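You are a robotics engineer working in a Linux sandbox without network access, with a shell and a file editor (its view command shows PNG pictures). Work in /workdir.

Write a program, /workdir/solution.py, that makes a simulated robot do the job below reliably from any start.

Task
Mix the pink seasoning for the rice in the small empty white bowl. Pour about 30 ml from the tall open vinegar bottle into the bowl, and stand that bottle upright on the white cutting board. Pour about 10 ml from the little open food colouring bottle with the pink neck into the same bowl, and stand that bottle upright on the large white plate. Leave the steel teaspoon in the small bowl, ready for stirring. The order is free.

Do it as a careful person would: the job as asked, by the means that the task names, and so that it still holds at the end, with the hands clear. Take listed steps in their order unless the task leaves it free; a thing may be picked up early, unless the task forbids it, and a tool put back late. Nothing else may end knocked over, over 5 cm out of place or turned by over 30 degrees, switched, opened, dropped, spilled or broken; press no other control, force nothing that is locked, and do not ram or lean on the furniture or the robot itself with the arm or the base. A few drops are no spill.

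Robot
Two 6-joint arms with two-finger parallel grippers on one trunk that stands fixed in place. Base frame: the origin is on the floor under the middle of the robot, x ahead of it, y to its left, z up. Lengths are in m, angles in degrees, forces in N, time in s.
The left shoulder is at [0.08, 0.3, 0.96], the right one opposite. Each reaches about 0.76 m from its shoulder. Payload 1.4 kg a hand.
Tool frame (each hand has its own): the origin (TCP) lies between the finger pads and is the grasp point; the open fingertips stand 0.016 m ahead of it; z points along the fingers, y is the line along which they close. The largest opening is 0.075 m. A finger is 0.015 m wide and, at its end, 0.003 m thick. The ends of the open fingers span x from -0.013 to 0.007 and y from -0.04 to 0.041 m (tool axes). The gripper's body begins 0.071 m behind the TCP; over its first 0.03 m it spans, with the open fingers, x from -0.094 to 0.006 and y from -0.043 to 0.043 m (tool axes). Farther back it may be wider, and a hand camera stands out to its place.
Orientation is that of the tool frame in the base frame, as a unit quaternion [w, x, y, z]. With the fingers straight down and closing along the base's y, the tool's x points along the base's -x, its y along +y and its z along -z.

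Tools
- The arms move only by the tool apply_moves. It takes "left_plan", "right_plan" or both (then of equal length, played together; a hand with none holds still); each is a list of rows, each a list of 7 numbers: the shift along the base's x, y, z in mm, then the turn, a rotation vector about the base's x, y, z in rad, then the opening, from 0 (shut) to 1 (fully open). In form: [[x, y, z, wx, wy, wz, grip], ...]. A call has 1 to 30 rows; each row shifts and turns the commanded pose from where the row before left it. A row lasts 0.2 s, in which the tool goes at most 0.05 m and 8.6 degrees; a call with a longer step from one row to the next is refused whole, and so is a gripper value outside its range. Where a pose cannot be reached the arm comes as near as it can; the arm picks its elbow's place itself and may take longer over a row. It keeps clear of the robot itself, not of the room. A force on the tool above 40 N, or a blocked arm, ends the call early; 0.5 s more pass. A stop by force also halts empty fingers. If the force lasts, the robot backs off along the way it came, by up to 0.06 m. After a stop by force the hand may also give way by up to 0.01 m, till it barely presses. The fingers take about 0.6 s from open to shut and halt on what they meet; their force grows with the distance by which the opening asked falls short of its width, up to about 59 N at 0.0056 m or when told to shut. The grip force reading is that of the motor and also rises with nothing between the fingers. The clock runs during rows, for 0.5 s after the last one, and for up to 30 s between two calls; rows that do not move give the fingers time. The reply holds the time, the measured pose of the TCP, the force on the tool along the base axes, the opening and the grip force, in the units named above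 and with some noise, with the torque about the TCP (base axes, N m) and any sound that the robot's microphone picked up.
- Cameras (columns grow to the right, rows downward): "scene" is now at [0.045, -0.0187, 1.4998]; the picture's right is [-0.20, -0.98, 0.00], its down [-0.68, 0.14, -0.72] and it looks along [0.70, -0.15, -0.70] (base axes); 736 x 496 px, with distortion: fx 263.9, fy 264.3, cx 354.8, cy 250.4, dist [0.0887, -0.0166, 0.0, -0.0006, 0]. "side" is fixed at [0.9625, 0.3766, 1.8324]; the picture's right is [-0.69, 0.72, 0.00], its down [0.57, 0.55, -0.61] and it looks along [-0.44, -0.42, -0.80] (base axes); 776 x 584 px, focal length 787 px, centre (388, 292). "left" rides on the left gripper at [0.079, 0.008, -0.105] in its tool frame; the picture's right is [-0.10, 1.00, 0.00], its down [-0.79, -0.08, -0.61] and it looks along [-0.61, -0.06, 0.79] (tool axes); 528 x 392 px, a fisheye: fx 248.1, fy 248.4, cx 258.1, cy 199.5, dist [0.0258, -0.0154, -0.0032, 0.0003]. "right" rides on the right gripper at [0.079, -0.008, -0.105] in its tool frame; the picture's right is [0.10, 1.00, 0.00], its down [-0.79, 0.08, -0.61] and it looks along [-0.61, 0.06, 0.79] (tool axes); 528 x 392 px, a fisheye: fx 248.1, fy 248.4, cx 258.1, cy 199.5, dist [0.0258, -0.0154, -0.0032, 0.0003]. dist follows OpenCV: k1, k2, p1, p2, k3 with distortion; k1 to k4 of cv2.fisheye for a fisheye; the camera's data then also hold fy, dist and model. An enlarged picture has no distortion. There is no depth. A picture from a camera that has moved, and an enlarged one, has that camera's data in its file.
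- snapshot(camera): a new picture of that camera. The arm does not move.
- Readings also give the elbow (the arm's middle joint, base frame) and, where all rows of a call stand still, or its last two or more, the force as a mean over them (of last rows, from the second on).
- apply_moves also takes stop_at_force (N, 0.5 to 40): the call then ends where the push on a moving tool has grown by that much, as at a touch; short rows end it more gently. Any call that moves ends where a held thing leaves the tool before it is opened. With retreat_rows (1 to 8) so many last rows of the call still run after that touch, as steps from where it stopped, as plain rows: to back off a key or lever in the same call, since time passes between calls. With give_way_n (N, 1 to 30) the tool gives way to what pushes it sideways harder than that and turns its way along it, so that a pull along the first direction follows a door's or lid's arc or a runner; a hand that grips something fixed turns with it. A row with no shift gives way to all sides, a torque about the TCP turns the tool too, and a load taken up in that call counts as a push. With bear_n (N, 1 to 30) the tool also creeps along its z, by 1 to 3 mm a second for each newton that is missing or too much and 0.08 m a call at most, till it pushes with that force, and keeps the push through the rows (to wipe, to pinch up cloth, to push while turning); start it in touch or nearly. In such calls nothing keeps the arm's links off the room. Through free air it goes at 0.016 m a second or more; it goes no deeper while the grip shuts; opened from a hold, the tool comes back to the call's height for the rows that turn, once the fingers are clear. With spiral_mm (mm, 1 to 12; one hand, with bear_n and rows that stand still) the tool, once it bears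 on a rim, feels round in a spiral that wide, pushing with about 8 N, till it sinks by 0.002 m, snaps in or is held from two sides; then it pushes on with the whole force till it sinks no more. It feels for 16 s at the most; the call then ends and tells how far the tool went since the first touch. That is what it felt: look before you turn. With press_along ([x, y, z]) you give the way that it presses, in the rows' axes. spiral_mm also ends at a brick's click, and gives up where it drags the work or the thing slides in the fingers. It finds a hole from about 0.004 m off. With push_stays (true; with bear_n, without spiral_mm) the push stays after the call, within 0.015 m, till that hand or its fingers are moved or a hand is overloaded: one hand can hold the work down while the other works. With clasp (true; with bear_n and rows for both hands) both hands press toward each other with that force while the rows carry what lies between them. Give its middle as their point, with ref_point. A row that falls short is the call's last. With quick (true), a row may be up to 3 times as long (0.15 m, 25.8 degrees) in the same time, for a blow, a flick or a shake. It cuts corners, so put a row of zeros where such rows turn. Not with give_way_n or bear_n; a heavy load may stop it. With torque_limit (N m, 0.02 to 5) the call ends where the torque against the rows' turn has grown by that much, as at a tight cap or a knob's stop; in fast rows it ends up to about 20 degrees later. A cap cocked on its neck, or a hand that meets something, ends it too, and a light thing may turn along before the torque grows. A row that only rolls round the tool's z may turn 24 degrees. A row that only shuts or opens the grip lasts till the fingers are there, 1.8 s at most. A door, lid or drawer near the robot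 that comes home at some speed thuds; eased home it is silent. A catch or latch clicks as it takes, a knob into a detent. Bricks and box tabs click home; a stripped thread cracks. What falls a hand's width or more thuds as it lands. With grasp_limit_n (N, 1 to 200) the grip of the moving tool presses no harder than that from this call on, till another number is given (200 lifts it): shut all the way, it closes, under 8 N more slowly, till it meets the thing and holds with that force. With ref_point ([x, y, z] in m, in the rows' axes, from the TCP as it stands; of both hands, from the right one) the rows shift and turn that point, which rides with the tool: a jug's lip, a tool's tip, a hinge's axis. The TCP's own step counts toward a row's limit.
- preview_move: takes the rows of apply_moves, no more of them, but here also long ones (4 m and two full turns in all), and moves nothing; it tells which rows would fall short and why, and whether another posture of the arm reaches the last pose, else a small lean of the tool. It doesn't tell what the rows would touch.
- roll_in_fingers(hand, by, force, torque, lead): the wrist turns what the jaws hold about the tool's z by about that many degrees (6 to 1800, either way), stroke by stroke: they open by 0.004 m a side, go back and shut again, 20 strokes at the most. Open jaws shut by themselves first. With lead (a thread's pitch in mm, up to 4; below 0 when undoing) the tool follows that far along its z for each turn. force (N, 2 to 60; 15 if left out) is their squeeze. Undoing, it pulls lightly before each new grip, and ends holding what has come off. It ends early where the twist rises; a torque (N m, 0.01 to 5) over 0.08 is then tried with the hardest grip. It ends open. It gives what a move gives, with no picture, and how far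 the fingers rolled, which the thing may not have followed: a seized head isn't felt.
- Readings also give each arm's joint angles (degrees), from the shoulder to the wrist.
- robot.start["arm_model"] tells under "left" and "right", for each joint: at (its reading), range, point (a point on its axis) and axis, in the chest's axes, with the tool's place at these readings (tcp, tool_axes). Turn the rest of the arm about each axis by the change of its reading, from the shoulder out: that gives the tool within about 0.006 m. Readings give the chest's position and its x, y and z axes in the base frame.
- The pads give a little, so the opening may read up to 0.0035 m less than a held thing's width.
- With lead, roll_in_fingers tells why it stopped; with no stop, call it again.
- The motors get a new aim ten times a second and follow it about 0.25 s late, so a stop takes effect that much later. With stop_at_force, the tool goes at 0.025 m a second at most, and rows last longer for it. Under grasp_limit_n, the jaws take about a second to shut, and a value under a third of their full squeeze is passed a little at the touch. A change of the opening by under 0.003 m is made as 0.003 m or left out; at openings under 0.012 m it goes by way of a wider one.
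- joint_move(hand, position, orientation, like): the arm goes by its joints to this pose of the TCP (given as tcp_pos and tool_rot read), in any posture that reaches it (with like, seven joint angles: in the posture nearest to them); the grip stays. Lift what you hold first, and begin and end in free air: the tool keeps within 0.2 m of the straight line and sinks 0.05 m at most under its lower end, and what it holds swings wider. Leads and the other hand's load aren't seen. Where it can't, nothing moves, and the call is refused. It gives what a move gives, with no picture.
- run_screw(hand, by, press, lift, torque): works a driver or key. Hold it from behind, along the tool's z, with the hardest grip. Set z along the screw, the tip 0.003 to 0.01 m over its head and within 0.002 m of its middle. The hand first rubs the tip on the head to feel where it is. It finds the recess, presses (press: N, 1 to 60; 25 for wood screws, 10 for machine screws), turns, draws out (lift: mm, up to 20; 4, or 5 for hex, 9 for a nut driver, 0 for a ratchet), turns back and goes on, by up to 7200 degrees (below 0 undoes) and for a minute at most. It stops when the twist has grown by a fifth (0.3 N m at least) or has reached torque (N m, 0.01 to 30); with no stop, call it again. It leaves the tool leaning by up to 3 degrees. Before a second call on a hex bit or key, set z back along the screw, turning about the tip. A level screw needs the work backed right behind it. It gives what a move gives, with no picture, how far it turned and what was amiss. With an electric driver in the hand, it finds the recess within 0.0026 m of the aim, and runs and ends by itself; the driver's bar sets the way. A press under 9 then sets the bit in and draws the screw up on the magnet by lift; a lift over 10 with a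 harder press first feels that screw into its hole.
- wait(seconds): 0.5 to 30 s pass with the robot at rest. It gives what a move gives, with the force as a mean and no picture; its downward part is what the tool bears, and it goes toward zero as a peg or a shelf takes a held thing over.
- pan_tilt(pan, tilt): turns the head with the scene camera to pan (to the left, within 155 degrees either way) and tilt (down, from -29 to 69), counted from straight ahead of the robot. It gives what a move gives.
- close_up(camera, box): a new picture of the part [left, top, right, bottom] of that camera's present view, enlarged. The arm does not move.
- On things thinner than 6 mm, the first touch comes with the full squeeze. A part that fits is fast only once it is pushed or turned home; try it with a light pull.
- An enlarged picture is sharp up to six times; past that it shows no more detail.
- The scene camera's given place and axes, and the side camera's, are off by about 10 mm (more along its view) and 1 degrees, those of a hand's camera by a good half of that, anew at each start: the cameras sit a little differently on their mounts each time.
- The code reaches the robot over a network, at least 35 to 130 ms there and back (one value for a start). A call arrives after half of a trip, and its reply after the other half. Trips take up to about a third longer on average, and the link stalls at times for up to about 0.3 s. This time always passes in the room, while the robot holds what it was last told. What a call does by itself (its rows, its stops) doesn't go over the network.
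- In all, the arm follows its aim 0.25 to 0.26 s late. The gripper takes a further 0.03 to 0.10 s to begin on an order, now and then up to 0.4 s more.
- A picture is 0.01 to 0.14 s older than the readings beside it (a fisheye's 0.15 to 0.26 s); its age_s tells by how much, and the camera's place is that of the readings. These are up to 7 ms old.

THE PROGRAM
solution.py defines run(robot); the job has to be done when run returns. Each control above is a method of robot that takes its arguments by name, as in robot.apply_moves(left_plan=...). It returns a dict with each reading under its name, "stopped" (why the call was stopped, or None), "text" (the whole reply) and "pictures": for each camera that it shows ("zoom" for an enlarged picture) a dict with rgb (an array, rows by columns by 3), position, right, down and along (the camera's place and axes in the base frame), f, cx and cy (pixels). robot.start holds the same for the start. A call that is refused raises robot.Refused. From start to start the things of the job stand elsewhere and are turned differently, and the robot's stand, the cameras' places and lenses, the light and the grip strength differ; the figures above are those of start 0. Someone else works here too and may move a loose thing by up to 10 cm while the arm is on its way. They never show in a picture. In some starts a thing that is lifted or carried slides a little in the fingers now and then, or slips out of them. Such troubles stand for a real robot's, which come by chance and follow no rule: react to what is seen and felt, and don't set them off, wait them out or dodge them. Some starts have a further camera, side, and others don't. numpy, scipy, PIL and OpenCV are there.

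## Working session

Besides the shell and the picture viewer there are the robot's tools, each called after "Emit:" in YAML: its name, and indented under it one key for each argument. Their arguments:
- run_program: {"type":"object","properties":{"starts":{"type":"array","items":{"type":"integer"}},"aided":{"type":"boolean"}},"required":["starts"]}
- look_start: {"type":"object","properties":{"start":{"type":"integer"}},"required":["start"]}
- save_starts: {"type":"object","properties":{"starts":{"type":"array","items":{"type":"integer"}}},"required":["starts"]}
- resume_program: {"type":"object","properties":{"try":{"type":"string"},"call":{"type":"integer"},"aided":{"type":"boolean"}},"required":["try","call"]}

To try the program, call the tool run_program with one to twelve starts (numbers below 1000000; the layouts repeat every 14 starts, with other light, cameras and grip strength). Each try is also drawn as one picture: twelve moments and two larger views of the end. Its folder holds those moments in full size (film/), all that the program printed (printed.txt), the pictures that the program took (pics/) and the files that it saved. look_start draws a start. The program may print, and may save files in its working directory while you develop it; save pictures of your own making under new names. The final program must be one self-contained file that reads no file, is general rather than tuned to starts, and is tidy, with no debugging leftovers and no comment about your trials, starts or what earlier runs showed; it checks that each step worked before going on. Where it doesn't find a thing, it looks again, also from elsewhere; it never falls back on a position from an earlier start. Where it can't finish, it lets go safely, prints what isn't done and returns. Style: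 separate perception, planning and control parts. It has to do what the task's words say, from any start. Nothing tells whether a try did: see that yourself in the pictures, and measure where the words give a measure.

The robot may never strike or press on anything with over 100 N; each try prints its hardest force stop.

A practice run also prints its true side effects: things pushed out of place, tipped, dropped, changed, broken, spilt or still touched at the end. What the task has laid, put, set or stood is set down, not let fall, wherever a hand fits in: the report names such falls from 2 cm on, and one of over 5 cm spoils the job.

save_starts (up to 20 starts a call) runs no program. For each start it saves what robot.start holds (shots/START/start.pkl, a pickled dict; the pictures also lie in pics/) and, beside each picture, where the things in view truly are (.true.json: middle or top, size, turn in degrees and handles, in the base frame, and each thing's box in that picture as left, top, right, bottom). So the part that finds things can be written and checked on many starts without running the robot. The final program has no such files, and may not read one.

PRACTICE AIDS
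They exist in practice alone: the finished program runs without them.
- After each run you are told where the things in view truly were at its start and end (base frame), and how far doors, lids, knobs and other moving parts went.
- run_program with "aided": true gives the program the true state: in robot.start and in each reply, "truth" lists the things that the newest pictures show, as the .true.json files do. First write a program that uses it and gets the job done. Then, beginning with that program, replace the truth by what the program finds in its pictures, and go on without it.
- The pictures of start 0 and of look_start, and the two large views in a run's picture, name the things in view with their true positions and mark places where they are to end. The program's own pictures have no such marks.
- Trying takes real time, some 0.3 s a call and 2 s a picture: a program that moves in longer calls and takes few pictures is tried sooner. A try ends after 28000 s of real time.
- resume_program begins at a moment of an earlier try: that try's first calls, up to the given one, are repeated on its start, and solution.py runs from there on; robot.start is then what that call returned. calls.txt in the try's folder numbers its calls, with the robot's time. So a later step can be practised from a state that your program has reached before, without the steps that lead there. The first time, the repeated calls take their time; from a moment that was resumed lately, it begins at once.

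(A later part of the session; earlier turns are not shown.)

```bash
cd /workdir; sed -n 520,1130p solution.py
```

```text
    thin = cv2.morphologyEx(colour, cv2.MORPH_TOPHAT, np.ones((9, 9), np.uint8))
    beside = np.r_[circle(radius - 0.006, 0, ROUND), circle(radius + 0.006, 0, ROUND)]
    score, pose = plan.best_match(np.tanh(thin / 0.2), [(circle(radius, 0, ROUND), beside)])
    return score, shift(z=foot - COUNTER) @ pose


def find_cap(view, bottle, area, hidden):
    plan = PlanView(view, COUNTER + 0.012, area, 0.035, 0.002)
    colour = np.tanh(np.maximum(plan.of(tint(view, bottle.absorbs)), 0) / 0.4) * (plan.of(hidden) == 0)
    top = np.r_[circle(0.4 * bottle.mouth, 0, ROUND), circle(bottle.mouth, 0, ROUND)]
    return plan.best_match(colour, [(top, circle(bottle.mouth + 0.016, 0, ROUND))])


def spoon_parts():
    """Both flanks of the scoop, the handle and its end, about the middle of the spoon."""
    x, y = grid(np.arange(-0.016, SPOON_LENGTH + 0.018, 0.001), np.arange(-0.03, 0.0301, 0.001))
    scoop = (np.hypot((x - 0.022) / 0.022, y / 0.0145) - 1) * 0.0145
    handle = np.hypot(x - np.clip(x, 0.04, SPOON_LENGTH - 0.003), y) - 0.003
    clear = (np.minimum(scoop, handle) > 0.006) & (np.minimum(scoop, handle) < 0.014)
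    parts = [((scoop < 0) & (side * y > 0.005), clear & (x < 0.065)) for side in (1, -1)]
    parts += [((handle < 0) & (x > 0.05), clear & (x > 0.05)),
              ((handle < 0) & (x > 0.11), clear & (x > SPOON_LENGTH))]
    points = place(shift(x - SPOON_LENGTH / 2, y))
    return [(points[on], points[off]) for on, off in parts]


def covered(view, things):
    """Where in the picture these things are."""
    mask = np.zeros(view.rgb.shape[:2], np.uint8)
    for name in things:
        points = (OUTLINES[name].points * 1.05 if name == "board" else
                  np.concatenate([circle(r + thickness + 0.002, z, ROUND) for _, z, r, thickness in BULK[name]]))
        pixels = np.clip(view.pixels(carry(things[name], points)), -4000, 4000)
        cv2.fillConvexPoly(mask, cv2.convexHull(pixels.astype(np.int32)), 1)
    return mask


def find_spoon(view, area, hidden, turns=range(0, 360, 6)):
    """The spoon on the counter, by its glints and dark reflections on the even grey ground."""
    plan = PlanView(view, COUNTER + 0.006, area, SPOON_LENGTH / 2 + 0.02, 0.0015)
    light = plan.of(blurred(brightness(view), 0.5))
    glitter = np.sqrt(blurred((blurred(light, 0.5) - blurred(light, 1.6)) ** 2, 1))
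    ground = np.log(cv2.medianBlur(plan.of(view.rgb).astype(np.uint8), 31) + 10.0)
    ground -= np.median(ground[plan.searched & plan.inside], 0)
    bare = (np.ptp(ground, axis=-1) < 0.1) & (ground.mean(-1) > -0.6) & (plan.of(hidden) == 0) & plan.inside
    glitter /= np.clip(5 * np.median(glitter[plan.searched]), 0.015, 0.04)
    score, pose = plan.best_match(np.where(bare, np.tanh(glitter), 0.35), spoon_parts(), turns)
    return score, pose @ shift(-SPOON_LENGTH / 2)


def refit_outline(view, name, pose, free=False):
    """Follows an outline from a known pose. If free, distance and tilt are fitted too,
    which takes out the camera's own error."""
    spread = (0.02, 0.02, 0.02, 0.7, 0.7, 0) if free else (0.005, 0.005, 0.001, 0, 0, 1)
    return fit_outline(view, name, pose, spread, (0.006, 0.003, 0.0015 if name == "bowl" else 0.003))


def pool_covered(view, bowl):
    """The part of the dark pool's middle in which something bright is seen."""
    level, green = 0.02, view.rgb[..., 1]
    x, y = grid(*[np.arange(-0.032, 0.0321, 0.001)] * 2)
    points = place(shift(x, y, level))[np.hypot(x, y) < 0.032]
    eye = carry(inv(bowl), place(view.pose)[None])[0]
    at_rim = points + (eye - points) * (BOWL_RIM - level) / (eye[2] - level)
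    in_sight = points[norm(at_rim[:, :2], axis=-1) < BOWL_RADIUS - 0.008]
    wall = np.median(view.sample(green, carry(bowl, circle(*BOWL_INSIDE[-1], ROUND))))
    return (view.sample(green, carry(bowl, in_sight)) > 0.45 * wall).mean()


def pool_volume(view, bowl):
    """The coloured liquid in the bowl, from how far it reaches up the far and side walls. None if unclear."""
    angles = heading(place(bowl) - place(view.pose)) + np.arange(-110, 111, 4)
    radii = np.arange(0.008, BOWL_INSIDE[-1, 0], 0.0001)
    walls = circle(radii, np.interp(radii, *BOWL_INSIDE.T), angles[:, None])
    green = gaussian_filter1d(view.sample(view.rgb[..., 1], carry(bowl, walls)), 2, axis=1)
    profile = np.median(green, 0) / np.percentile(green, 85)
    if profile[:40].mean() > 0.5:
        return 0.0
    near = np.abs(radii - radii[np.argmax(profile > 0.5)]) < 0.004
    shores = []
    for line in green[:, near]:
        steepest = (line[10:] - line[:-10]).argmax() + 5
        darkest = line[:steepest].argmin()
        dry = line[steepest:steepest + 30].max()
        shores.append(radii[near][darkest + np.argmax(line[darkest:] > 0.9 * line[darkest] + 0.1 * dry)])
    across = circle(1, 0, angles)[:, :2]

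    def misses(values):
        return np.median(shores) + 0.01 * values[0] + 0.0005 * across @ values[1:] - shores

    values = robust_fit(misses, np.zeros(3), 0.001, 0.0015)
    if profile.max() < 0.5 or (np.abs(misses(values)) < 0.001).mean() < 0.4:
        return None
    return np.interp(np.median(shores) + 0.01 * values[0], *BOWL_SCALE.T)


# ---- the things, as a hand camera sees them; poses are in the tool frame ----

def fingertips(views):
    """Pixels of both fingertips in each of two pictures that differ only in the opening."""
    first, second = (blurred(brightness(view), 1) for view in views)
    change = first - second - np.median(first - second)
    tips = []
    for darker in (-change, change):
        mask = (darker > 0.3 * np.percentile(darker, 98)).astype(np.uint8)
        mask = cv2.morphologyEx(mask, cv2.MORPH_OPEN, np.ones((3, 3), np.uint8))
        _, labels, stats, _ = cv2.connectedComponentsWithStats(mask)
        parts = sorted((top, k) for k, (_, top, _, _, size) in enumerate(stats) if k and size > mask.size / 300)
        tips += sorted((np.nonzero(labels[top:top + 5] == k)[1].mean(), top) for top, k in parts[:2])
    return np.array(tips, float)


def camera_mount(views, widths, nominal):
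    """Where the camera truly sits on the hand, from where it sees the fingertips. None if unclear."""
    seen = fingertips(views)
    tips = np.array([(0.006, side * (width / 2 + 0.0017), 0.0155) for width in widths for side in (-1, 1)])
    spread = np.array([0.007, 0.007, 0.007, 0.7, 0.7, 0.7])
    if seen.shape != (4, 2):
        return None

    def misses(values):
        return (View(views[0].picture, nudged(nominal, values * spread)).pixels(tips) - seen).ravel()

    values = robust_fit(misses, np.zeros(6), 1.0, 100)
    return nudged(nominal, values * spread) if np.abs(misses(values)).max() < 3 and norm(values) < 5 else None


def fingers_in(view, opening):
    """Where in the picture the fingers are."""
    mask = np.zeros(view.rgb.shape[:2], np.uint8)
    x, out, z = np.array([(0.008, -0.002, 0.018), (0.008, 0.006, 0.018), (0.008, -0.002, -0.05),
                          (0.008, 0.03, -0.05), (-0.09, -0.002, -0.05), (-0.05, -0.002, -0.03)]).T
    for side in (1, -1):
        pixels = view.pixels(place(shift(x, side * (opening / 2 + out), z)))
        cv2.fillConvexPoly(mask, cv2.convexHull(pixels.astype(np.int32)), 1)
    return cv2.dilate(mask, np.ones((int(0.04 * view.focal[0]) | 1,) * 2, np.uint8))


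def bottle_lines(bottle, eye, pose):
    """Arcs of the label's two stripes and the neck ring, and the stripes' ends at the outline.

    They are given about the middle of the upper stripe, which is near where the bottle is gripped.
    Where the palm may hide the near side of the ring, its far side is taken.
    """
    local = carry(inv(pose), eye[None])[0]
    low, ring = np.subtract((bottle.stripes[0], bottle.ring[1]), bottle.stripes[1])
    span = np.degrees(np.arccos(min(bottle.radius / norm(local[:2]), 0.9))) * np.array([-1, 1])
    facing = heading(local) + np.linspace(*(0.85 * span), 24)
    sight = place(pose @ shift(z=ring)) - eye
    behind_palm = sight[0] < 0 and eye[2] - sight[2] * eye[0] / sight[0] < -0.045
    arcs = [Lines.arcs(bottle.radius, z, facing, 0.003, 0.03) for z in (low, 0)]
    arcs.append(Lines.arcs(bottle.ring[0], ring, facing + 180 * behind_palm, 0.003, 0.03))
    ends = [Lines(circle(bottle.radius - 0.0014, z, heading(local) + span), np.array([(0, 0, 1), (0, 0, -1)]))
            for z in (low, 0)]
    return arcs + 4 * ends


def find_bottle(view, bottle, expected, held):
    """How well a bottle's two clearest arcs are seen near where it is expected, and its pose."""
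    expected, eye = expected @ shift(z=bottle.stripes[1]), place(view.pose)
    per_mm = 0.001 * view.focal[0] / norm(place(expected) - eye)
    colour = blurred(tint(view, bottle.absorbs), 0.5 * per_mm)
    thin = cv2.morphologyEx(colour, cv2.MORPH_TOPHAT, np.ones((int(9 * per_mm) | 1,) * 2, np.uint8))
    evidence = blurred(np.tanh(np.maximum(thin - 0.02, 0) / 0.08), 0.8 * per_mm)
    if held:
        x, z, pitch = grid(np.arange(-0.021, 0.022, 0.003), np.arange(-0.05, 0.051, 0.002), np.arange(-36, 37, 2))
        changes, spread = shift(x, 0, z) @ turn(Y, pitch), (0.012, 0.003, 0.03, 2, 15, 0)
    else:
        x, y, z, roll = grid(np.arange(-0.056, 0.057, 0.008), np.arange(-0.06, 0.061, 0.004),
                             np.arange(-0.044, 0.045, 0.002), (-4, 0, 4))
        changes, spread = shift(x, y, z) @ turn(X, roll), (0.03, 0.03, 0.03, 3, 3, 0)
    score = np.exp(-(norm(place(changes), axis=-1) / 0.1) ** 2 - (tilt(changes) / 80) ** 2)
    for lines, floor in zip(bottle_lines(bottle, eye, expected), (0.1, 0.1, 0.4)):
        on, over, under = (carry(expected @ changes, lines.points[1::3] + (0, 0, up)) for up in (0, 0.004, -0.004))
        line = view.sample(evidence, on) - np.maximum(view.sample(evidence, over), view.sample(evidence, under))
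        score *= floor + np.where(view.shows(view.pixels(on)), np.maximum(line, 0), 0.15).mean(-1)
    fits, ends = [], place(shift(z=np.array([-0.4, 0.4]) * bottle.height))
    for _ in range(8):
        start = changes[score.argmax()]
        score[norm(carry(changes, ends) - carry(start, ends), axis=-1).max(-1) < 0.008] = 0
        pose, seen = fit_lines(view, [colour], lambda pose: bottle_lines(bottle, eye, pose), expected @ start, spread,
                               (0.004, 0.003, 0.002, 0.0015), expected)
        arcs = np.mean(seen[:3], 1)
        unlikely = 0 if held else (tilt(inv(expected) @ pose) / 12) ** 2
        fits.append((arcs.sum() + np.median(arcs) + 0.5 * np.mean(seen[3:]) - unlikely, np.median(arcs), pose))
    _, seen, pose = best_of(fits)
    return seen, pose @ shift(z=-bottle.stripes[1])


# ---- the cameras ----

CLEAR = {"board": 0.72, "plate": 0.7, "bowl": 0.6, "vinegar": 0.4, "colouring": 0.34,
         "pink cap": 0.36, "yellow cap": 0.36, "spoon": 0.45}  # scores from which a thing counts as seen
HEAD_POSES = ((0, 48), (16, 52), (-16, 52), (0, 42))


class Scene:
    """Where the things are, as the scene camera sees them."""

    def __init__(self, link):
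        self.link = link
        self.things = {}
        self.offsets = {}    # from this camera's places to each hand's
        self.sightings = {}  # what a hand's camera has found and this one has yet to confirm
        self.wide = self.exact_bowl = None

    def turn_head(self, pan, down):
        self.link.call("pan_tilt", pan=pan, tilt=down)
        self.wide, self.exact_bowl = View(self.link.snapshot("scene")), None

    def offset(self, hand):
        """A hand that has not looked for itself yet goes by what the other has found."""
        return self.offsets.get(hand, next(iter(self.offsets.values()), np.eye(4)))

    def for_hand(self, hand):
        return {name: self.offset(hand) @ pose for name, pose in self.things.items()}

    def agree(self, hand, name, pose):
        """Takes in that a hand's camera finds the thing at this pose.

        Well off its expected place it may have been moved, so this camera has to see it as well.
        """
        self.sightings[name] = hand, pose
        known = middle_of(name, self.things[name])
        if apart(middle_of(name, pose), self.offset(hand) @ known) > 0.015:
            score, now = self.find(self.overview(), name, area_round(known, 0.04))
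            if score < CLEAR[name] or apart(middle_of(name, now), known) > 0.008:
                raise Setback(f"the {name} is not quite where it was expected")
        self.match_sighting(name)

    def match_sighting(self, name):
        if name in self.sightings:
            hand, pose = self.sightings.pop(name)
            self.offsets[hand] = shift(*place(middle_of(name, pose) - middle_of(name, self.things[name]))[:2])

    def support(self, pose):
        """What a bottle at this place stands on, and at which height."""
        if apart(pose, self.things["plate"]) < PLATE_FLAT:
            return "plate", COUNTER + PLATE_TOP
        if on_board(self.things["board"], place(pose)[None], 0.02)[0]:
            return "board", COUNTER + BOARD_TOP
        return "counter", COUNTER

    def on_goal(self, bottle):
        return self.support(self.things[bottle.name])[0] == bottle.goal

    def enlarge(self, points):
        return View(self.link.close_up("scene", self.wide.box_round(points)))

    def overview(self):
        halves = [[(0.31, a, COUNTER), (0.31, b, COUNTER), (0.96, a, COUNTER), (0.96, b, COUNTER),
                   (0.90, b, COUNTER + 0.21)] for a, b in ((0.52, -0.02), (0.02, -0.52))]
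        return joined([self.enlarge(np.array(corners)) for corners in halves])

    def find(self, view, name, area):
        area = area + [(0, 0), (FARTHER.get(name, 0), 0)]
        if name in OUTLINES:
            return find_outline(view, name, area)
        if name in BOTTLES:
            pose = find_ring(view, BOTTLES[name], area, COUNTER)[1]
            foot = self.support(pose)[1] if {"plate", "board"} <= self.things.keys() else COUNTER
            return find_ring(view, BOTTLES[name], area_round(pose, 0.02), foot)
        over = ("bowl", *BOTTLES) if name in CAPS else CLEAR.keys() - {"spoon"}
        hidden = covered(view, {other: self.things[other] for other in over if other in self.things})
        return find_cap(view, CAPS[name], area, hidden) if name in CAPS else find_spoon(view, area, hidden)

    def update(self, view, names, area=WORK_AREA):
        """Finds the named things anew. Gives those that are not seen."""
        unseen = []
        for name in names:
            score, pose = self.find(view, name, area)
            if score > CLEAR[name]:
                self.things[name] = pose
                self.match_sighting(name)
            else:
                unseen.append(name)
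        return unseen

    def view_of(self, name):
        size = norm(OUTLINES[name].points[:, :2], axis=1).max() + 0.025
        return self.enlarge(carry(self.things[name], circle(size, np.array([[0], [0.06]]), ROUND)))

    def check_unmoved(self, name):
        """Makes sure that the board, plate or bowl is still in its place; a part of it may be hidden."""
< truncated lines 285-303 >

    def spoon_in_bowl(self):
        view = self.bowl_in_full_view()
        return pool_covered(view, self.exact_bowl) > 0.04


class HandCamera:
    """The camera on an arm's hand."""

    def __init__(self, link, arm):
        self.link, self.arm = link, arm
        picture = link.snapshot(arm.hand)
        self.wide = View(picture, inv(arm.reading()) @ View.given_pose(picture))

    def look(self, points=None):
        """A view in the tool frame: enlarged round the points, if they fill only a part of it."""
        box = None if points is None else self.wide.box_round(points)
        if box is None or box[3] - box[1] > 290:
            return View(self.link.snapshot(self.arm.hand), self.wide.pose)
        return View(self.link.close_up(self.arm.hand, box), self.wide.pose)

    def look_at_fingertips(self):
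        return self.look(place(shift(*grid((-0.03, 0.03), (-0.065, 0.065), (-0.01, 0.03)))))

    def calibrate(self, views, widths):
        mount = camera_mount(views, widths, self.wide.pose)
        self.wide.pose = self.wide.pose if mount is None else mount
        return mount is not None

    def room_view(self, points=None):
        """A view in the base frame, and where the fingers are in it."""
        view = self.look(None if points is None else carry(inv(self.arm.pose()), points))
        return View(view.picture, self.arm.pose() @ view.pose), fingers_in(view, self.arm.width())

    def bottle(self, bottle, expected, held, margin=0.02):
        """The bottle's pose in the tool frame."""
        for extra in (margin, margin + 0.018):
            side = bottle.radius + extra
            frame = place(shift(0, *grid((-side, side), (bottle.stripes[0] - extra, bottle.ring[1] + extra))))
            seen, pose = find_bottle(self.look(carry(expected, frame)), bottle, expected, held)
            if seen > 0.55:
                return pose
        raise Setback(f"the {self.arm.hand} hand's camera does not find the {bottle.name} bottle")

    def spoon(self, expected):
        """The pose of the spoon on the counter, in the base frame. None if it is not clearly seen."""
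        around = place(shift(*grid((-0.04, SPOON_LENGTH + 0.05), (-0.06, 0.06))))
        view, hidden = self.room_view(carry(expected, around))
        score, pose = find_spoon(view, area_round(middle_of("spoon", expected), 0.045), hidden,
                                 heading(expected[:3, 0]) + np.arange(-18, 19, 2))
        return pose if score > 0.38 else None


# ======================================================================================
# Planning
# ======================================================================================

HEADINGS = np.arange(-180, 180, 7.5)
APPROACH_SLOPE = 32          # the hand comes down on a bottle this steeply
STATIONS = (0.13, 0.11, 0.06, 0.0)  # where it stops and looks on the way in
HOVER = 0.03                 # a held bottle starts and ends its travel this high
POUR_REST, POUR_READY = 60, 70  # tilts of a bottle: drawn back, and with the lip in its place
POUR_FIRST, POUR_END = 82, 95   # tilts between which a part-filled bottle begins to run
POUR_CREEP = 0.3             # least rise of the tilt after a pour that has given nothing
EXTRA_CARRY = 2.0            # cost of standing a bottle down and taking it up once more
SPOON_HOVER = 0.06


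@dataclass
class Load:
    """A thing in the hand, with its pose in the tool frame."""
    name: str
    hold: np.ndarray
    width: float
    opening: float  # how far the fingers open to take or leave it
    cost: float = 0.0
    secure: bool = True

    def tool_for(self, pose):
        return pose @ inv(self.hold)

    def has_slid_to_neck(self, width):
        """Fingers that close well below a bottle's width have slid up to its shoulder or neck."""
        return self.name in BOTTLES and width < 0.8 * self.width

    def take_by_neck(self, width):
        """Moves the hold up to where the bottle is about this wide."""
        bottle = BOTTLES[self.name]
        height = bottle.height * np.interp(width / bottle.radius, (0.8, 1.6), (0.85, 0.7))
        self.hold = self.hold @ shift(z=place(inv(self.hold))[2] - height)
        self.width, self.secure = width, False


@dataclass
class Pour:
    """A way to tip a bottle about its lip. Its fields may be arrays of candidates."""
    bottle: Bottle
    bowl: np.ndarray
    toward: float   # heading of the mouth
    twist: float    # 0 with the hand on top of the bottle
    above: float    # height of the lip over the rim
    dx: float       # the lip's offset from the middle of the bowl
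    dy: float
    aside: tuple = (0, 0, 0)  # how far it draws back between pours

    def lip(self):
        return (shift(*place(self.bowl)) @ shift(self.dx, self.dy) @ turn(Z, self.toward)
                @ shift(-0.004, 0, BOWL_RIM + self.above))

    def pose(self, angle):
        lift = self.bottle.height * np.maximum(np.cos(np.radians(angle)) - 0.17, 0)
        back = np.clip((POUR_READY - angle) / (POUR_READY - POUR_REST), 0, 1)
        return (shift(*(back * part for part in self.aside)) @ self.lip() @ shift(z=lift) @ turn(Y, angle)
                @ shift(-self.bottle.mouth, 0, -self.bottle.height) @ turn(Z, self.twist))


def bottle_loads(bottle):
    return [Load(bottle.name, inv(shift(beyond, 0, height) @ turn(Y, pitch) @ LEVEL_TOOL),
                 2 * bottle.radius, min(2 * bottle.radius + 0.028, OPENING), cost)
            for beyond, height, pitch, cost in bottle.grips]


def centred(hold, bottle):
    """The nearest pose that a bottle can have between shut fingers."""
    middle = hold @ shift(z=bottle.stripes[1])
    axis = middle[:3, 2]
    return stepped(middle, [0, -middle[1, 3], 0], np.cross(axis, axis * [1, 0, 1])) @ shift(z=-bottle.stripes[1])


def slip_between(a, b):
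    """How far a thing has slid (m) and turned (degrees) in the fingers from one hold to another."""
    return norm(place(inv(a)) - place(inv(b))), tilt(inv(a) @ b)


def is_secure(hold, bottle):
    """Tells whether the fingers are well round the bottle, neither at its edge nor too deep."""
    beyond, _, height = place(inv(hold))
    pitch = tilt(hold) - 90
    return (-0.014 < beyond < 0.017 and abs(height - bottle.grips[0][1]) < 0.016 + 0.05 * bottle.height
            and abs(pitch - bottle.grips[0][2]) < 20)


def stand_off(stand, distance):
    """The frame of a standing bottle, drawn back along the way that the hand comes in."""
    slope = np.radians(APPROACH_SLOPE)
    return stand @ shift(-np.cos(slope) * distance, 0, np.sin(slope) * distance)


def park_pose(hand):
    outward = turn(Z, 60 if hand == "left" else -60)
    return shift(*SHOULDER[hand]) @ outward @ shift(0.38, 0, 0.22) @ turn(Y, 12) @ LEVEL_TOOL


def cheapest(cost):
    index = np.unravel_index(np.argmin(cost), cost.shape)
    return cost[index], index


@dataclass
class Planner:
    """Chooses poses and routes for one hand among the things."""
    hand: str
    as_read: Callable  # from the hand's true poses to those that its joints have to take
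    things: dict
    eye: np.ndarray    # where the scene camera is

    def without(self, *names):
        return replace(self, things={name: pose for name, pose in self.things.items() if name not in names})

    # ---- costs ----

    def arm_balls(self, joints, opening):
        parts = (FOREARM_BALLS, WRIST_BALLS, hand_balls(opening))
        centres = [carry(pose, balls[:, :3]) for pose, balls in zip(links(self.hand, joints), parts)]
        return np.concatenate(centres, -2), np.concatenate(parts)[:, 3]

    def gap_to_things(self, centres, radii):
        x, y, z = np.moveaxis(centres.astype(np.float32), -1, 0)
        gap = np.full(x.shape, np.inf, np.float32)
        for name in self.things.keys() & BULK.keys():
            for along, height, ring, thickness in BULK[name]:
                cx, cy, cz = place(self.things[name] @ shift(along, 0, height)).tolist()
                out = np.sqrt((x - cx) ** 2 + (y - cy) ** 2) - ring
                np.minimum(gap, np.sqrt(out ** 2 + (z - cz) ** 2) - thickness, out=gap)
        return (gap - radii).min(-1)

    def gap_to_counter(self, centres, radii):
        ground = COUNTER + BOARD_TOP * on_board(self.things["board"], centres, -0.01)
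        return (centres[..., 2] - ground - radii).min(-1)

    @staticmethod
    def load_balls(load, tools):
        balls = np.array([(x, 0, z, thickness) for x, z, _, thickness in BULK[load.name]])
        return carry(tools @ load.hold, balls[:, :3]), balls[:, 3]

    @staticmethod
    def tightness(gap, scale, least=0.0):
        return np.where(gap > least, 3 * np.exp(-np.maximum(gap, 0) / scale), np.inf)

    def cost(self, tools, opening, load=None, low_tips=False):
        """Cost of ways (..., step, 4, 4): it grows near obstacles and joint limits."""
        joints, room = joints_for(self.hand, tools)
        room_as_read = joints_for(self.hand, self.as_read(tools))[1].min(-1)
        cost = self.tightness(room.min(-1), 7, least=2)
        cost[...] = (cost + 3 * np.exp(-np.maximum(room_as_read, -20) / 7)) / 2
        able = np.isfinite(cost)
        if able.any():
            centres, radii = self.arm_balls(joints[able], opening)
            gap = self.gap_to_things(centres, radii)
            if load:
                gap = np.minimum(gap, self.gap_to_things(*self.load_balls(load, tools[able])))
            solid = radii > (0.0085 if low_tips else 0)
            under = self.gap_to_counter(centres[..., solid, :], radii[solid])
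            cost[able] += (self.tightness(gap.min(-1), 0.012, least=0.002)
                           + self.tightness(under.min(-1), 0.006))
        return cost

    # ---- bottles ----

    def stands(self, load, spots):
        """Poses (spot, heading) in which the hand takes or leaves a bottle, and their costs."""
        stands = shift(*np.transpose(spots))[:, None] @ turn(Z, HEADINGS)
        free = self.without(load.name)
        way_in = stand_off(stands[..., None, :, :], np.array([0, 0.03, 0.06, 0.095, STATIONS[0]]))
        way_up = shift(z=HOVER) @ stands[..., None, :, :]
        cost = free.cost(load.tool_for(np.concatenate([way_in, way_up], -3)), load.opening)
        aslant = (HEADINGS - heading(spots - SHOULDER[self.hand])[:, None] + 180) % 360 - 180
        return stands, cost + 0.3 * (aslant / 60) ** 2

    def pick(self, load):
        stands, cost = self.stands(load, place(self.things[load.name])[None])
        cost, index = cheapest(cost)
        return cost + load.cost, stands[index]

    def goal_spots(self, bottle):
        """Spots on the bottle's board or plate, and what each costs for being off the middle."""
        if bottle.goal == "board":
            x, y = grid(np.arange(-0.09, 0.091, 0.01), np.arange(-0.14, 0.141, 0.02))
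            to_edge, top = (BOARD_SIZE / 2 - np.abs(np.c_[x, y])).min(-1), BOARD_TOP
        else:
            x, y = grid(*[np.arange(-0.032, 0.033, 0.008)] * 2)
            to_edge, top = PLATE_FLAT - np.hypot(x, y), PLATE_TOP
        spots = carry(self.things[bottle.goal], np.stack([x, y, top + 0 * x], -1))
        cost = 3 * self.tightness(to_edge - bottle.radius, 0.012, least=0.01) + (np.hypot(x, y) / 0.12) ** 2
        return spots[np.isfinite(cost)], cost[np.isfinite(cost)]

    def put(self, bottle, load):
        spots, edge = self.goal_spots(bottle)
        stands, cost = self.stands(load, spots)
        crowd = self.without(bottle.name, bottle.goal).gap_to_things(spots[:, None], bottle.radius)
        cost, index = cheapest(cost + (edge + self.tightness(crowd, 0.012, least=0.015))[:, None])
        return cost, stands[index]

    def put_for(self, other, bottle, load):
        """A free spot on the counter from which the other planner's hand can take the bottle up."""
        x, y = grid(np.arange(0.43, 0.65, 0.03), np.arange(-0.2, 0.3, 0.03))
        spots = np.stack([x, y, COUNTER + 0 * x], -1)
        gap = self.without(bottle.name).gap_to_things(spots[:, None] + [0, 0, 0.01], bottle.radius)
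        free = (gap > 0.025) & ~on_board(self.things["board"], spots, -bottle.radius - 0.02)
        for name, radius in (("plate", PLATE_RADIUS), ("bowl", BOWL_RADIUS)):
            free &= apart(shift(x, y), self.things[name]) > radius + bottle.radius + 0.025
        if not free.any():
            return np.inf, None
        stands, cost = self.stands(load, spots[free])
        onward = other.stands(bottle_loads(bottle)[0], spots[free])[1].min(-1)
        cost, index = cheapest(cost + onward[:, None])
        return cost, stands[index]

    def pour_cost(self, pour, load):
        angles = np.array([POUR_REST, 65, POUR_READY, 80, 88, POUR_END])
        return self.without(load.name).cost(load.tool_for(pour.pose(angles)), load.width, load)

    def pour(self, bottle, load):
        """A pour that keeps the hand off the bowl and the stream, and the pool in sight."""
        toward, twist, above, nearer = grid(HEADINGS, np.arange(-70, 71, 10),
                                            (0.03, 0.038, 0.046, 0.056), (0, 0.015))
        dx, dy, _ = circle(nearer, 0, heading(SHOULDER[self.hand] - place(self.things["bowl"]))).T
        choices = toward, twist, above, dx, dy
        pours = Pour(bottle, self.things["bowl"], *(values[:, None] for values in choices))
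        cost = self.pour_cost(pours, load)
        able = np.flatnonzero(np.isfinite(cost))
        cost[able] += self.tightness(self.gap_to_stream(bottle, load, twist[able]), 0.004, least=0.006)
        cost[able] += self.pool_hidden(load.tool_for(pours.pose(POUR_REST)[able, 0]), load) ** 2
        cost += 40 * (above - 0.03) + 50 * nearer + (twist / 70) ** 4
        cost, index = cheapest(cost)
        pour = Pour(bottle, self.things["bowl"], *(values[index] for values in choices))
        return cost, replace(pour, aside=self.drawn_back(pour, load))

    @staticmethod
    def gap_to_stream(bottle, load, twist):
        """How far beside the stream the edge of the lower finger passes the bottle's mouth."""
        edge = carry(inv(load.hold), FINGER_EDGE)
        beyond_axis = np.interp(bottle.height, edge[:, 2], edge[:, 0])
        angle = np.radians(np.abs(twist))
        return bottle.radius * np.cos(angle) - beyond_axis * np.sin(angle)

    def drawn_back(self, pour, load):
        """How far the bottle draws back between pours, to leave the pool in full view."""
        asides = np.array(grid(*[np.arange(-0.06, 0.061, 0.015)] * 2, (0, 0.02, 0.04)))
        pours = replace(pour, aside=asides[..., None])
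        cost = self.pour_cost(pours, load) + 200 * (asides ** 2).sum(0)
        cost += 6 * self.pool_hidden(load.tool_for(pours.pose(POUR_REST)[:, 0]), load)
        return asides[:, np.argmin(cost)]

    def pool_hidden(self, tools, load):
        """The part of the pool's edge that arm and bottle hide from the scene camera."""
        arm = self.arm_balls(joints_for(self.hand, tools)[0], load.width)
        held = self.load_balls(load, tools)
```

```bash
cd /workdir; sed -n 1130,1530p solution.py
```

```text
        held = self.load_balls(load, tools)
        centres, radii = np.concatenate([arm[0], held[0]], -2), np.concatenate([arm[1], held[1]])
        bowl = place(self.things["bowl"])
        sights = bowl + circle(0.038, 0.017, heading(bowl - self.eye) + np.arange(-110, 111, 10)) - self.eye
        offsets = centres - self.eye
        along = offsets @ (sights / norm(sights, axis=-1, keepdims=True)).T
        aside = (offsets ** 2).sum(-1, keepdims=True) - along ** 2
        return (aside < (radii[:, None] + 0.004) ** 2).any(-2).mean(-1)

    # ---- spoon ----

    def lay(self, load):
        """The spoon's pose in the bowl: scoop on the floor, handle just over the rim."""
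        toward, slope, roll = grid(HEADINGS, (41, 46, 52, 58), np.arange(-45, 46, 15))
        poses = (shift(*place(self.things["bowl"])) @ turn(Z, toward) @ shift(-0.014, 0, BOWL_FLOOR + 0.004)
                 @ turn(Y, -slope) @ turn(X, roll) @ shift(z=-0.008))
        tools = load.tool_for(shift(z=np.array([0, 0.03, SPOON_HOVER])) @ poses[:, None])
        cost = self.without("spoon").cost(tools, 0.02) + (slope - 40) * 0.04 + (roll / 40) ** 2
        cost, index = cheapest(cost)
        return cost, poses[index]

    def take_spoon(self):
        """A grip on the handle, fingertips on the counter, with which the spoon can be laid."""
        options = []
        for along, toward, pitch in zip(*grid((0.072, 0.095, 0.112), (0, 180), np.arange(46, 111, 8))):
            lean = np.arange(-30, 31, 6)
            grips = (shift(along) @ turn(X, lean) @ turn(Z, toward) @ turn(Y, pitch) @ LEVEL_TOOL
                     @ shift(z=-0.016))
            tools = shift(z=np.array([0, 0.03, SPOON_HOVER])) @ (self.things["spoon"] @ grips)[:, None]
            for opening, narrow in ((0.036, 0), (0.024, 1.5)):
                cost, index = cheapest(self.without("spoon").cost(tools, opening, low_tips=True) + (lean / 12) ** 2)
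                cost += narrow + ((pitch - 80) / 50) ** 2 + ((along - 0.095) / 0.018) ** 2
                options.append((cost, Load("spoon", inv(grips[index]), 0.008, opening)))
        best = np.inf, None
        for cost, load in sorted(options, key=lambda option: option[0]):
            if cost < best[0]:
                best = min(best, (cost + self.lay(load)[0], load), key=lambda option: option[0])
        return best

    def spoon_lookouts(self, load, camera):
        """Poses near the grip, in the spoon's frame, from which the hand's camera sees the whole spoon.

        The shiny handle may look like the counter from one of them, and stand out from the next.
        """
        along, up = np.arange(-0.06, 0.061, 0.01), np.array([[0.085], [0.11], [SPOON_HOVER], [0.135]])
        poses = load.tool_for(shift(along, 0, up))
        ends = carry(inv(poses), place(shift(np.array([-0.02, SPOON_LENGTH + 0.02]))))
        cut_off = ~camera.shows(camera.pixels(ends)).all(-1)
        cost = self.without("spoon").cost((self.things["spoon"] @ poses)[:, :, None], load.opening, low_tips=True)
        cost += 6 * cut_off + 300 * along ** 2
        return [poses[k, cost[k].argmin()] for k in range(len(up)) if np.isfinite(cost[k].min())]

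    def lookouts(self):
        """Poses from which the hand's camera looks down on the counter, the easiest first."""
        x, y = grid((0.46, 0.58), np.arange(-0.3, 0.31, 0.15))
        toward, pitch, height = grid(HEADINGS, (75, 90), (0.12, 0.17))
        tools = (shift(x, y, COUNTER)[:, None] @ turn(Z, toward) @ shift(0.03, 0, height)
                 @ turn(Y, pitch) @ LEVEL_TOOL)
        cost = self.cost(tools[:, :, None], OPENING)
        return [tools[k, cost[k].argmin()] for k in np.argsort(cost.min(1)) if cost[k].min() < 2]

    # ---- travel ----

    def route(self, start, goal, opening, load=None):
        """Joint angles from start to goal, by way of poses above, nearer the shoulder or beside them."""
        for asides in (((0,), (0,)), ((0,), (-0.1, 0.1)), ((-0.1, 0.1), (0,)), ((-0.1, 0.1), (-0.1, 0.1))):
            cost, corners = self.best_route((start, goal), asides, opening, load)
            if np.isfinite(cost):
                return corners
        raise Setback(f"no free way for the {self.hand} arm")

    def best_route(self, poses, asides, opening, load):
        ends, vias = [], []
        for end, aside in zip(poses, asides):
            back, aside, up = grid((0, 0.08, 0.16), aside, (0, 0.04, 0.08, 0.13, 0.19))
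            detours = carry(turn(Z, heading(place(end) - SHOULDER[self.hand])), place(shift(-back, aside, up)))
            joints, room = joints_for(self.hand, np.concatenate([[end], shift(*detours.T) @ end]))
            ends.append(joints[0])
            vias.append(joints[room > min(room[0], 3) - 1e-6])
        first, second = grid(range(len(vias[0])), range(len(vias[1])))
        corners = np.stack(np.broadcast_arrays(ends[0], vias[0][first], vias[1][second], ends[1]), 1)
        legs = [corners[:, [k]] + (corners[:, [k + 1]] - corners[:, [k]]) * np.linspace(0, 1, count)[:, None]
                for k, count in enumerate((6, 24, 6))]
        joints = np.concatenate(legs, 1)
        free = self.without(load.name) if load else self
        centres, radii = free.arm_balls(joints, opening)
        tools = links(self.hand, joints)[2]
        gap = np.minimum(free.gap_to_things(centres, radii), free.gap_to_counter(centres, radii))
        cost = np.abs(np.diff(corners, axis=1)).max(-1).sum(-1) / 100
        if load:
            held = self.load_balls(load, tools)
            gap = np.minimum(gap, np.minimum(free.gap_to_things(*held), free.gap_to_counter(*held)))
            cost += np.maximum(tilt(tools @ load.hold).max(-1) - POUR_REST - 5, 0) * 0.3 * (load.name in BOTTLES)
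        least = min(gap[0, 0], gap[0, -1], 0.008) - 0.004
        cost += 3 * self.tightness(gap.min(-1), 0.015, least) + 6 * np.exp(-np.maximum(gap, 0) / 0.02).mean(-1)
        cost, index = cheapest(cost)
        return cost, corners[index]


@dataclass
class Errand:
    """One grip on a bottle: which hand takes it, how, and whether that hand is to pour."""
    cost: float
    hand: str
    load: Load
    stand: np.ndarray
    pours: bool


def plan_errand(planners, bottle, to_pour):
    """The next grip on a bottle. Where one hand cannot do all, it passes the bottle on."""
    options = []
    for hand, planner in planners.items():
        for load in bottle_loads(bottle):
            rest = min(planner.put(bottle, load)[0], 2 * EXTRA_CARRY if to_pour else np.inf)
            rest += planner.pour(bottle, load)[0] if to_pour else 0
            options.append((hand, load, *planner.pick(load), rest))
    errands = []
    for hand, load, cost, stand, rest in options:
        passed_on = 2 * EXTRA_CARRY + min(option[-1] for option in options if option[0] != hand)
        errands.append(Errand(cost + min(rest, passed_on), hand, load, stand, to_pour and rest <= passed_on))
    return min(errands, key=lambda errand: errand.cost)


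class Dosing:
    """Keeps count of what a bottle has given, and chooses the tilt of each short pour."""

    def __init__(self, bottle):
        self.bottle, self.before, self.poured = bottle, None, 0.0
        self.was_on_target = False
        self.closed = False  # once it is, what the bowl gains is not from this bottle
        self.angles = dict.fromkeys(HANDS, POUR_FIRST)  # the hands do not feel a tilt alike

    @property
    def on_target(self):
        return self.poured > 0.91 * self.bottle.dose

    @property
    def near_enough(self):
        """Too little is missing to take the bottle up again. A full dose stands unless clearly disproved."""
        return self.poured > (0.76 if self.was_on_target else 0.87) * self.bottle.dose

    def note(self, volume):
        """Takes in the bowl's content, and gives how much it has gained."""
        self.before = volume if self.before is None else self.before
        gain, self.poured = volume - self.before - self.poured, volume - self.before
        self.was_on_target |= self.on_target
        return max(gain, 0)

    def portion_of(self, missing):
        """Equal portions leave no small rest, which would hang at the lip."""
        return missing / max(np.ceil(missing / self.bottle.portion), 1)

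    def advance(self, hand, gain):
        """Sets the next tilt from what the last pour has yielded.

        What has failed to run may all come at once, so the tilt then grows by less.
        """
        bottle, missing = self.bottle, self.bottle.dose - self.poured
        if gain > 0.45 * self.portion_of(missing + gain):
            self.angles[hand] += (self.portion_of(missing) - bottle.runs_on * gain) / bottle.per_degree
        else:
            self.angles[hand] += max(0.3 * missing / bottle.per_degree, POUR_CREEP)

    def back_off(self, hand, degrees):
        """The tilt is no longer sure by this much."""
        self.angles[hand] = max(self.angles[hand] - degrees, POUR_FIRST)


# ======================================================================================
# Control
# ======================================================================================

ROW_TIME, ROW_SHIFT, ROW_TURN, MOST_ROWS = 0.2, 0.047, np.radians(8.0), 30
JOINT_STIFFNESS = np.array([80, 80, 80, 12, 12, 12])  # N m / rad
BRISK, STEADY, GENTLE = (0.20, 36), (0.13, 24), (0.05, 10)  # m/s and degrees/s


class Link:
    """The robot's controls, and its latest readings."""

    def __init__(self, robot):
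        self.robot, self.readings = robot, dict(robot.start)

    def call(self, name, **arguments):
        try:
            reply = getattr(self.robot, name)(**arguments)
        except self.robot.Refused as refusal:
            raise Setback(f"{name} was refused: {refusal}") from refusal
        self.readings.update(reply)
        return reply

    def wait(self, seconds):
        self.call("wait", seconds=seconds)

    def snapshot(self, camera):
        return self.call("snapshot", camera=camera)["pictures"][camera]

    def close_up(self, camera, box):
        return self.call("close_up", camera=camera, box=box)["pictures"]["zoom"]


def paced(way, pace):
    """One pose for each row along way(t), t from 0 to 1, starting and ending softly."""
    t = np.linspace(0, 1, 61)
    poses = way(t)
    steps = [step_between(a, b) for a, b in zip(poses, poses[1:])]
    seconds = np.cumsum([0] + [max(norm(move) / pace[0], np.degrees(norm(spin)) / pace[1], 1e-6)
                               for move, spin in steps])
    ramp = min(0.6, seconds[-1])
    rows = int(np.ceil((seconds[-1] + ramp) / ROW_TIME))
    middle = (np.arange(rows) + 0.5) / rows * (seconds[-1] + ramp)
    done = np.cumsum(np.minimum(np.minimum(middle, middle[::-1]) / ramp, 1))
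    return way(np.interp(done / done[-1] * seconds[-1], seconds, t))


def straight(start, goal):
    move, spin = step_between(start, goal)
    return lambda t: np.array([stepped(start, move * part, spin * part) for part in t])


class Arm:
    """Moves one hand. It makes up for the sag of the soft joints and for a skewed wrist reading."""

    def __init__(self, link, hand):
        self.link, self.hand = link, hand
        self.skew, self.rise = np.eye(4), 0.0  # how the hand is truly turned and raised from its reading
        self.bias = np.zeros((2, 3))           # shift and turn that make up for friction
        self.aim = self.command = self.reading()
        self.grip = min(self.width() / OPENING, 1.0)
        self.load, self.weight = None, 0.0

    def reading(self):
        w, x, y, z = self.link.readings[f"{self.hand}_tool_rot"]
        pose = shift(*self.link.readings[f"{self.hand}_tcp_pos"])
        pose[:3, :3] = Rotation.from_quat([x, y, z, w]).as_matrix()
        return pose

    def pose(self):
        return shift(z=self.rise) @ self.reading() @ self.skew

    def width(self):
        return self.link.readings[f"{self.hand}_width"]

    def holds(self):
        """Tells whether the load is still between the fingers, and forgets it if not."""
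        if self.load and self.width() < (0.008 if self.load.name in BOTTLES else 0.0008):
            self.load, self.weight = None, 0.0
        return self.load is not None

    def learn(self, point, height, up=None):
        """Takes in the true height of a point, and which way is truly up; both in the tool frame."""
        before = self.pose()
        if up is not None:
            self.skew = self.skew @ stepped(np.eye(4), np.zeros(3), np.cross(up, before[2, :3]))
        self.rise += height - place(self.pose() @ shift(*point))[2]
        self.aim = self.aim @ inv(before) @ self.pose()

    def as_read(self, poses):
        """What the readings tell when the hand is truly at these poses."""
        return shift(z=-self.rise) @ poses @ inv(self.skew)

    def commands(self, poses, weights):
        """What to ask of the arm so that it comes to these poses under the load's weight."""
        poses = np.array([stepped(pose, *self.bias) for pose in self.as_read(poses)])
        joints = joints_for(self.hand, poses)[0]
        moved = links(self.hand, joints[:, None] + 0.01 * np.eye(7, 6))[2]
        levers = (moved[:, :6, 2, 3] - moved[:, 6:, 2, 3]) / np.radians(0.01)
        sag = np.degrees(levers * weights[:, None] / JOINT_STIFFNESS)
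        return within_reach(self.hand, links(self.hand, joints + sag)[2])

    def send(self, poses, weight, **options):
        """Plays the poses, one a row, while the weight borne changes to the one given. Tells what stopped it."""
        rows = []
        for command in self.commands(poses, np.linspace(self.weight, weight, len(poses) + 1)[1:]):
            move, spin = step_between(self.command, command)
            parts = int(max(norm(move) / ROW_SHIFT, norm(spin) / ROW_TURN)) + 1
            rows += [[*(move * 1000 / parts).tolist(), *(spin / parts).tolist(), self.grip]] * parts
            self.command = command
        self.aim, self.weight = poses[-1], weight
        for first in range(0, len(rows), MOST_ROWS):
            plan = {f"{self.hand}_plan": rows[first:first + MOST_ROWS]}
            stopped = self.link.call("apply_moves", **plan, **options)["stopped"]
            if stopped:
                self.command = self.reading()
                return stopped
        return None

    def follow(self, poses, weight=None, **options):
        """Goes through the poses, and breaks off the step if the hand does not arrive with its load."""
        stopped = self.send(poses, self.weight if weight is None else weight, **options)
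        if stopped or self.load and self.load.has_slid_to_neck(self.width()):
            self.recover()
            raise Setback(f"the {self.hand} arm has {stopped or 'lost its hold'}")
        move, spin = step_between(self.aim, self.pose())
        if norm(move) > 0.04 or norm(spin) > np.radians(12):
            self.go_on_from_here()
            raise Setback(f"the {self.hand} arm did not reach its aim")

    def recover(self):
        """After a stop it is unknown how much of a load the arm bears, until it has lifted it clear.

        A bottle that is held by its neck only is not lifted: most likely it has stayed on the ground.
        """
        self.bias = np.zeros((2, 3))
        self.link.wait(0.5)
        if self.holds() and self.load.has_slid_to_neck(self.width()):
            self.load.take_by_neck(self.width())
            self.weight = 0.0
        elif self.load and self.weight:
            self.send(paced(straight(self.pose(), shift(z=0.015) @ self.pose()), GENTLE), self.weight)
        self.go_on_from_here()

    def go_on_from_here(self):
        self.aim, self.bias = self.pose(), np.zeros((2, 3))
        self.command = self.commands(self.aim[None], np.array([self.weight]))[0]

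    def move(self, goal, pace=STEADY, **options):
        self.follow(paced(straight(self.aim, goal), pace), **options)

    def travel(self, corners, pace):
        def way(t):
            joints = [np.interp(t, np.linspace(0, 1, len(corners)), column) for column in corners.T]
            return links(self.hand, np.stack(joints, -1))[2]
        self.follow(paced(way, pace))

    def settle(self):
        """Takes out what friction leaves between the hand and its aim. For free air only."""
        for _ in range(2):
            move, spin = step_between(self.aim, self.pose())
            if norm(move) < 0.003 and norm(spin) < np.radians(1):
                return
            self.bias -= 0.85 * np.array([move, spin])
            self.follow(np.array([self.aim] * 2))

    def trim(self):
        """Makes up in the moves to come for how far friction has left the hand beside its aim."""
        move = place(self.pose()) - place(self.aim)
        if norm(move) > 0.003:
            self.bias[0] -= 0.85 * move

    def set_fingers(self, width, **options):
        self.grip = float(np.clip(width / OPENING, 0, 1))
        self.follow(np.array([self.aim] * 2), **options)

    def bear(self, weight):
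        self.follow(np.array([self.aim] * 4), weight=weight)

    def unload(self):
        """After a touch: stops pressing, and lets the ground bear what is held."""
        pressed = self.pose()[2, 3] - self.aim[2, 3]
        self.move(shift(z=pressed - 0.004) @ self.aim, (0.015, 10), weight=0.0)

    def lower_to_touch(self, goal):
        """Sinks to the goal and on, until something holds the hand up. Tells whether it did."""
        self.move(shift(z=-0.004) @ goal, GENTLE)
        for _ in range(8):
            if self.pose()[2, 3] - self.aim[2, 3] > 0.011:
                return True
            self.follow(np.array([shift(z=-0.002) @ self.aim, shift(z=-0.004) @ self.aim]))
        return False


# ======================================================================================
# The job
# ======================================================================================

MOST_TRIES, MOST_POURS = 12, 30


class Job:
    def __init__(self, robot):
        self.link = Link(robot)
        self.arms = {hand: Arm(self.link, hand) for hand in HANDS}
        self.cameras = {}
        self.scene = Scene(self.link)
        self.dosings = {name: Dosing(bottle) for name, bottle in BOTTLES.items()}
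        self.finished = set()

    def run(self):
        if self.persist(self.get_ready):
            for bottle in (COLOURING, VINEGAR):
                self.persist(self.serve, bottle)
            if not self.holder():
                self.persist(self.add_spoon)
            for bottle in (COLOURING, VINEGAR):
                if bottle.name in self.finished and not self.scene.on_goal(bottle):
                    self.finished.remove(bottle.name)
                    self.persist(self.serve, bottle)
        self.report()

    def persist(self, step, *arguments):
        """Repeats a step until it finds its work done. Tells whether it did."""
        for _ in range(MOST_TRIES):
            try:
                if step(*arguments):
                    return True
            except Setback as setback:
                print(f"Trying again: {setback}")
            except Exception as reason:  # whatever ends the step, nothing is left hanging in a hand
                print(f"Cannot go on: {reason!r}")
```

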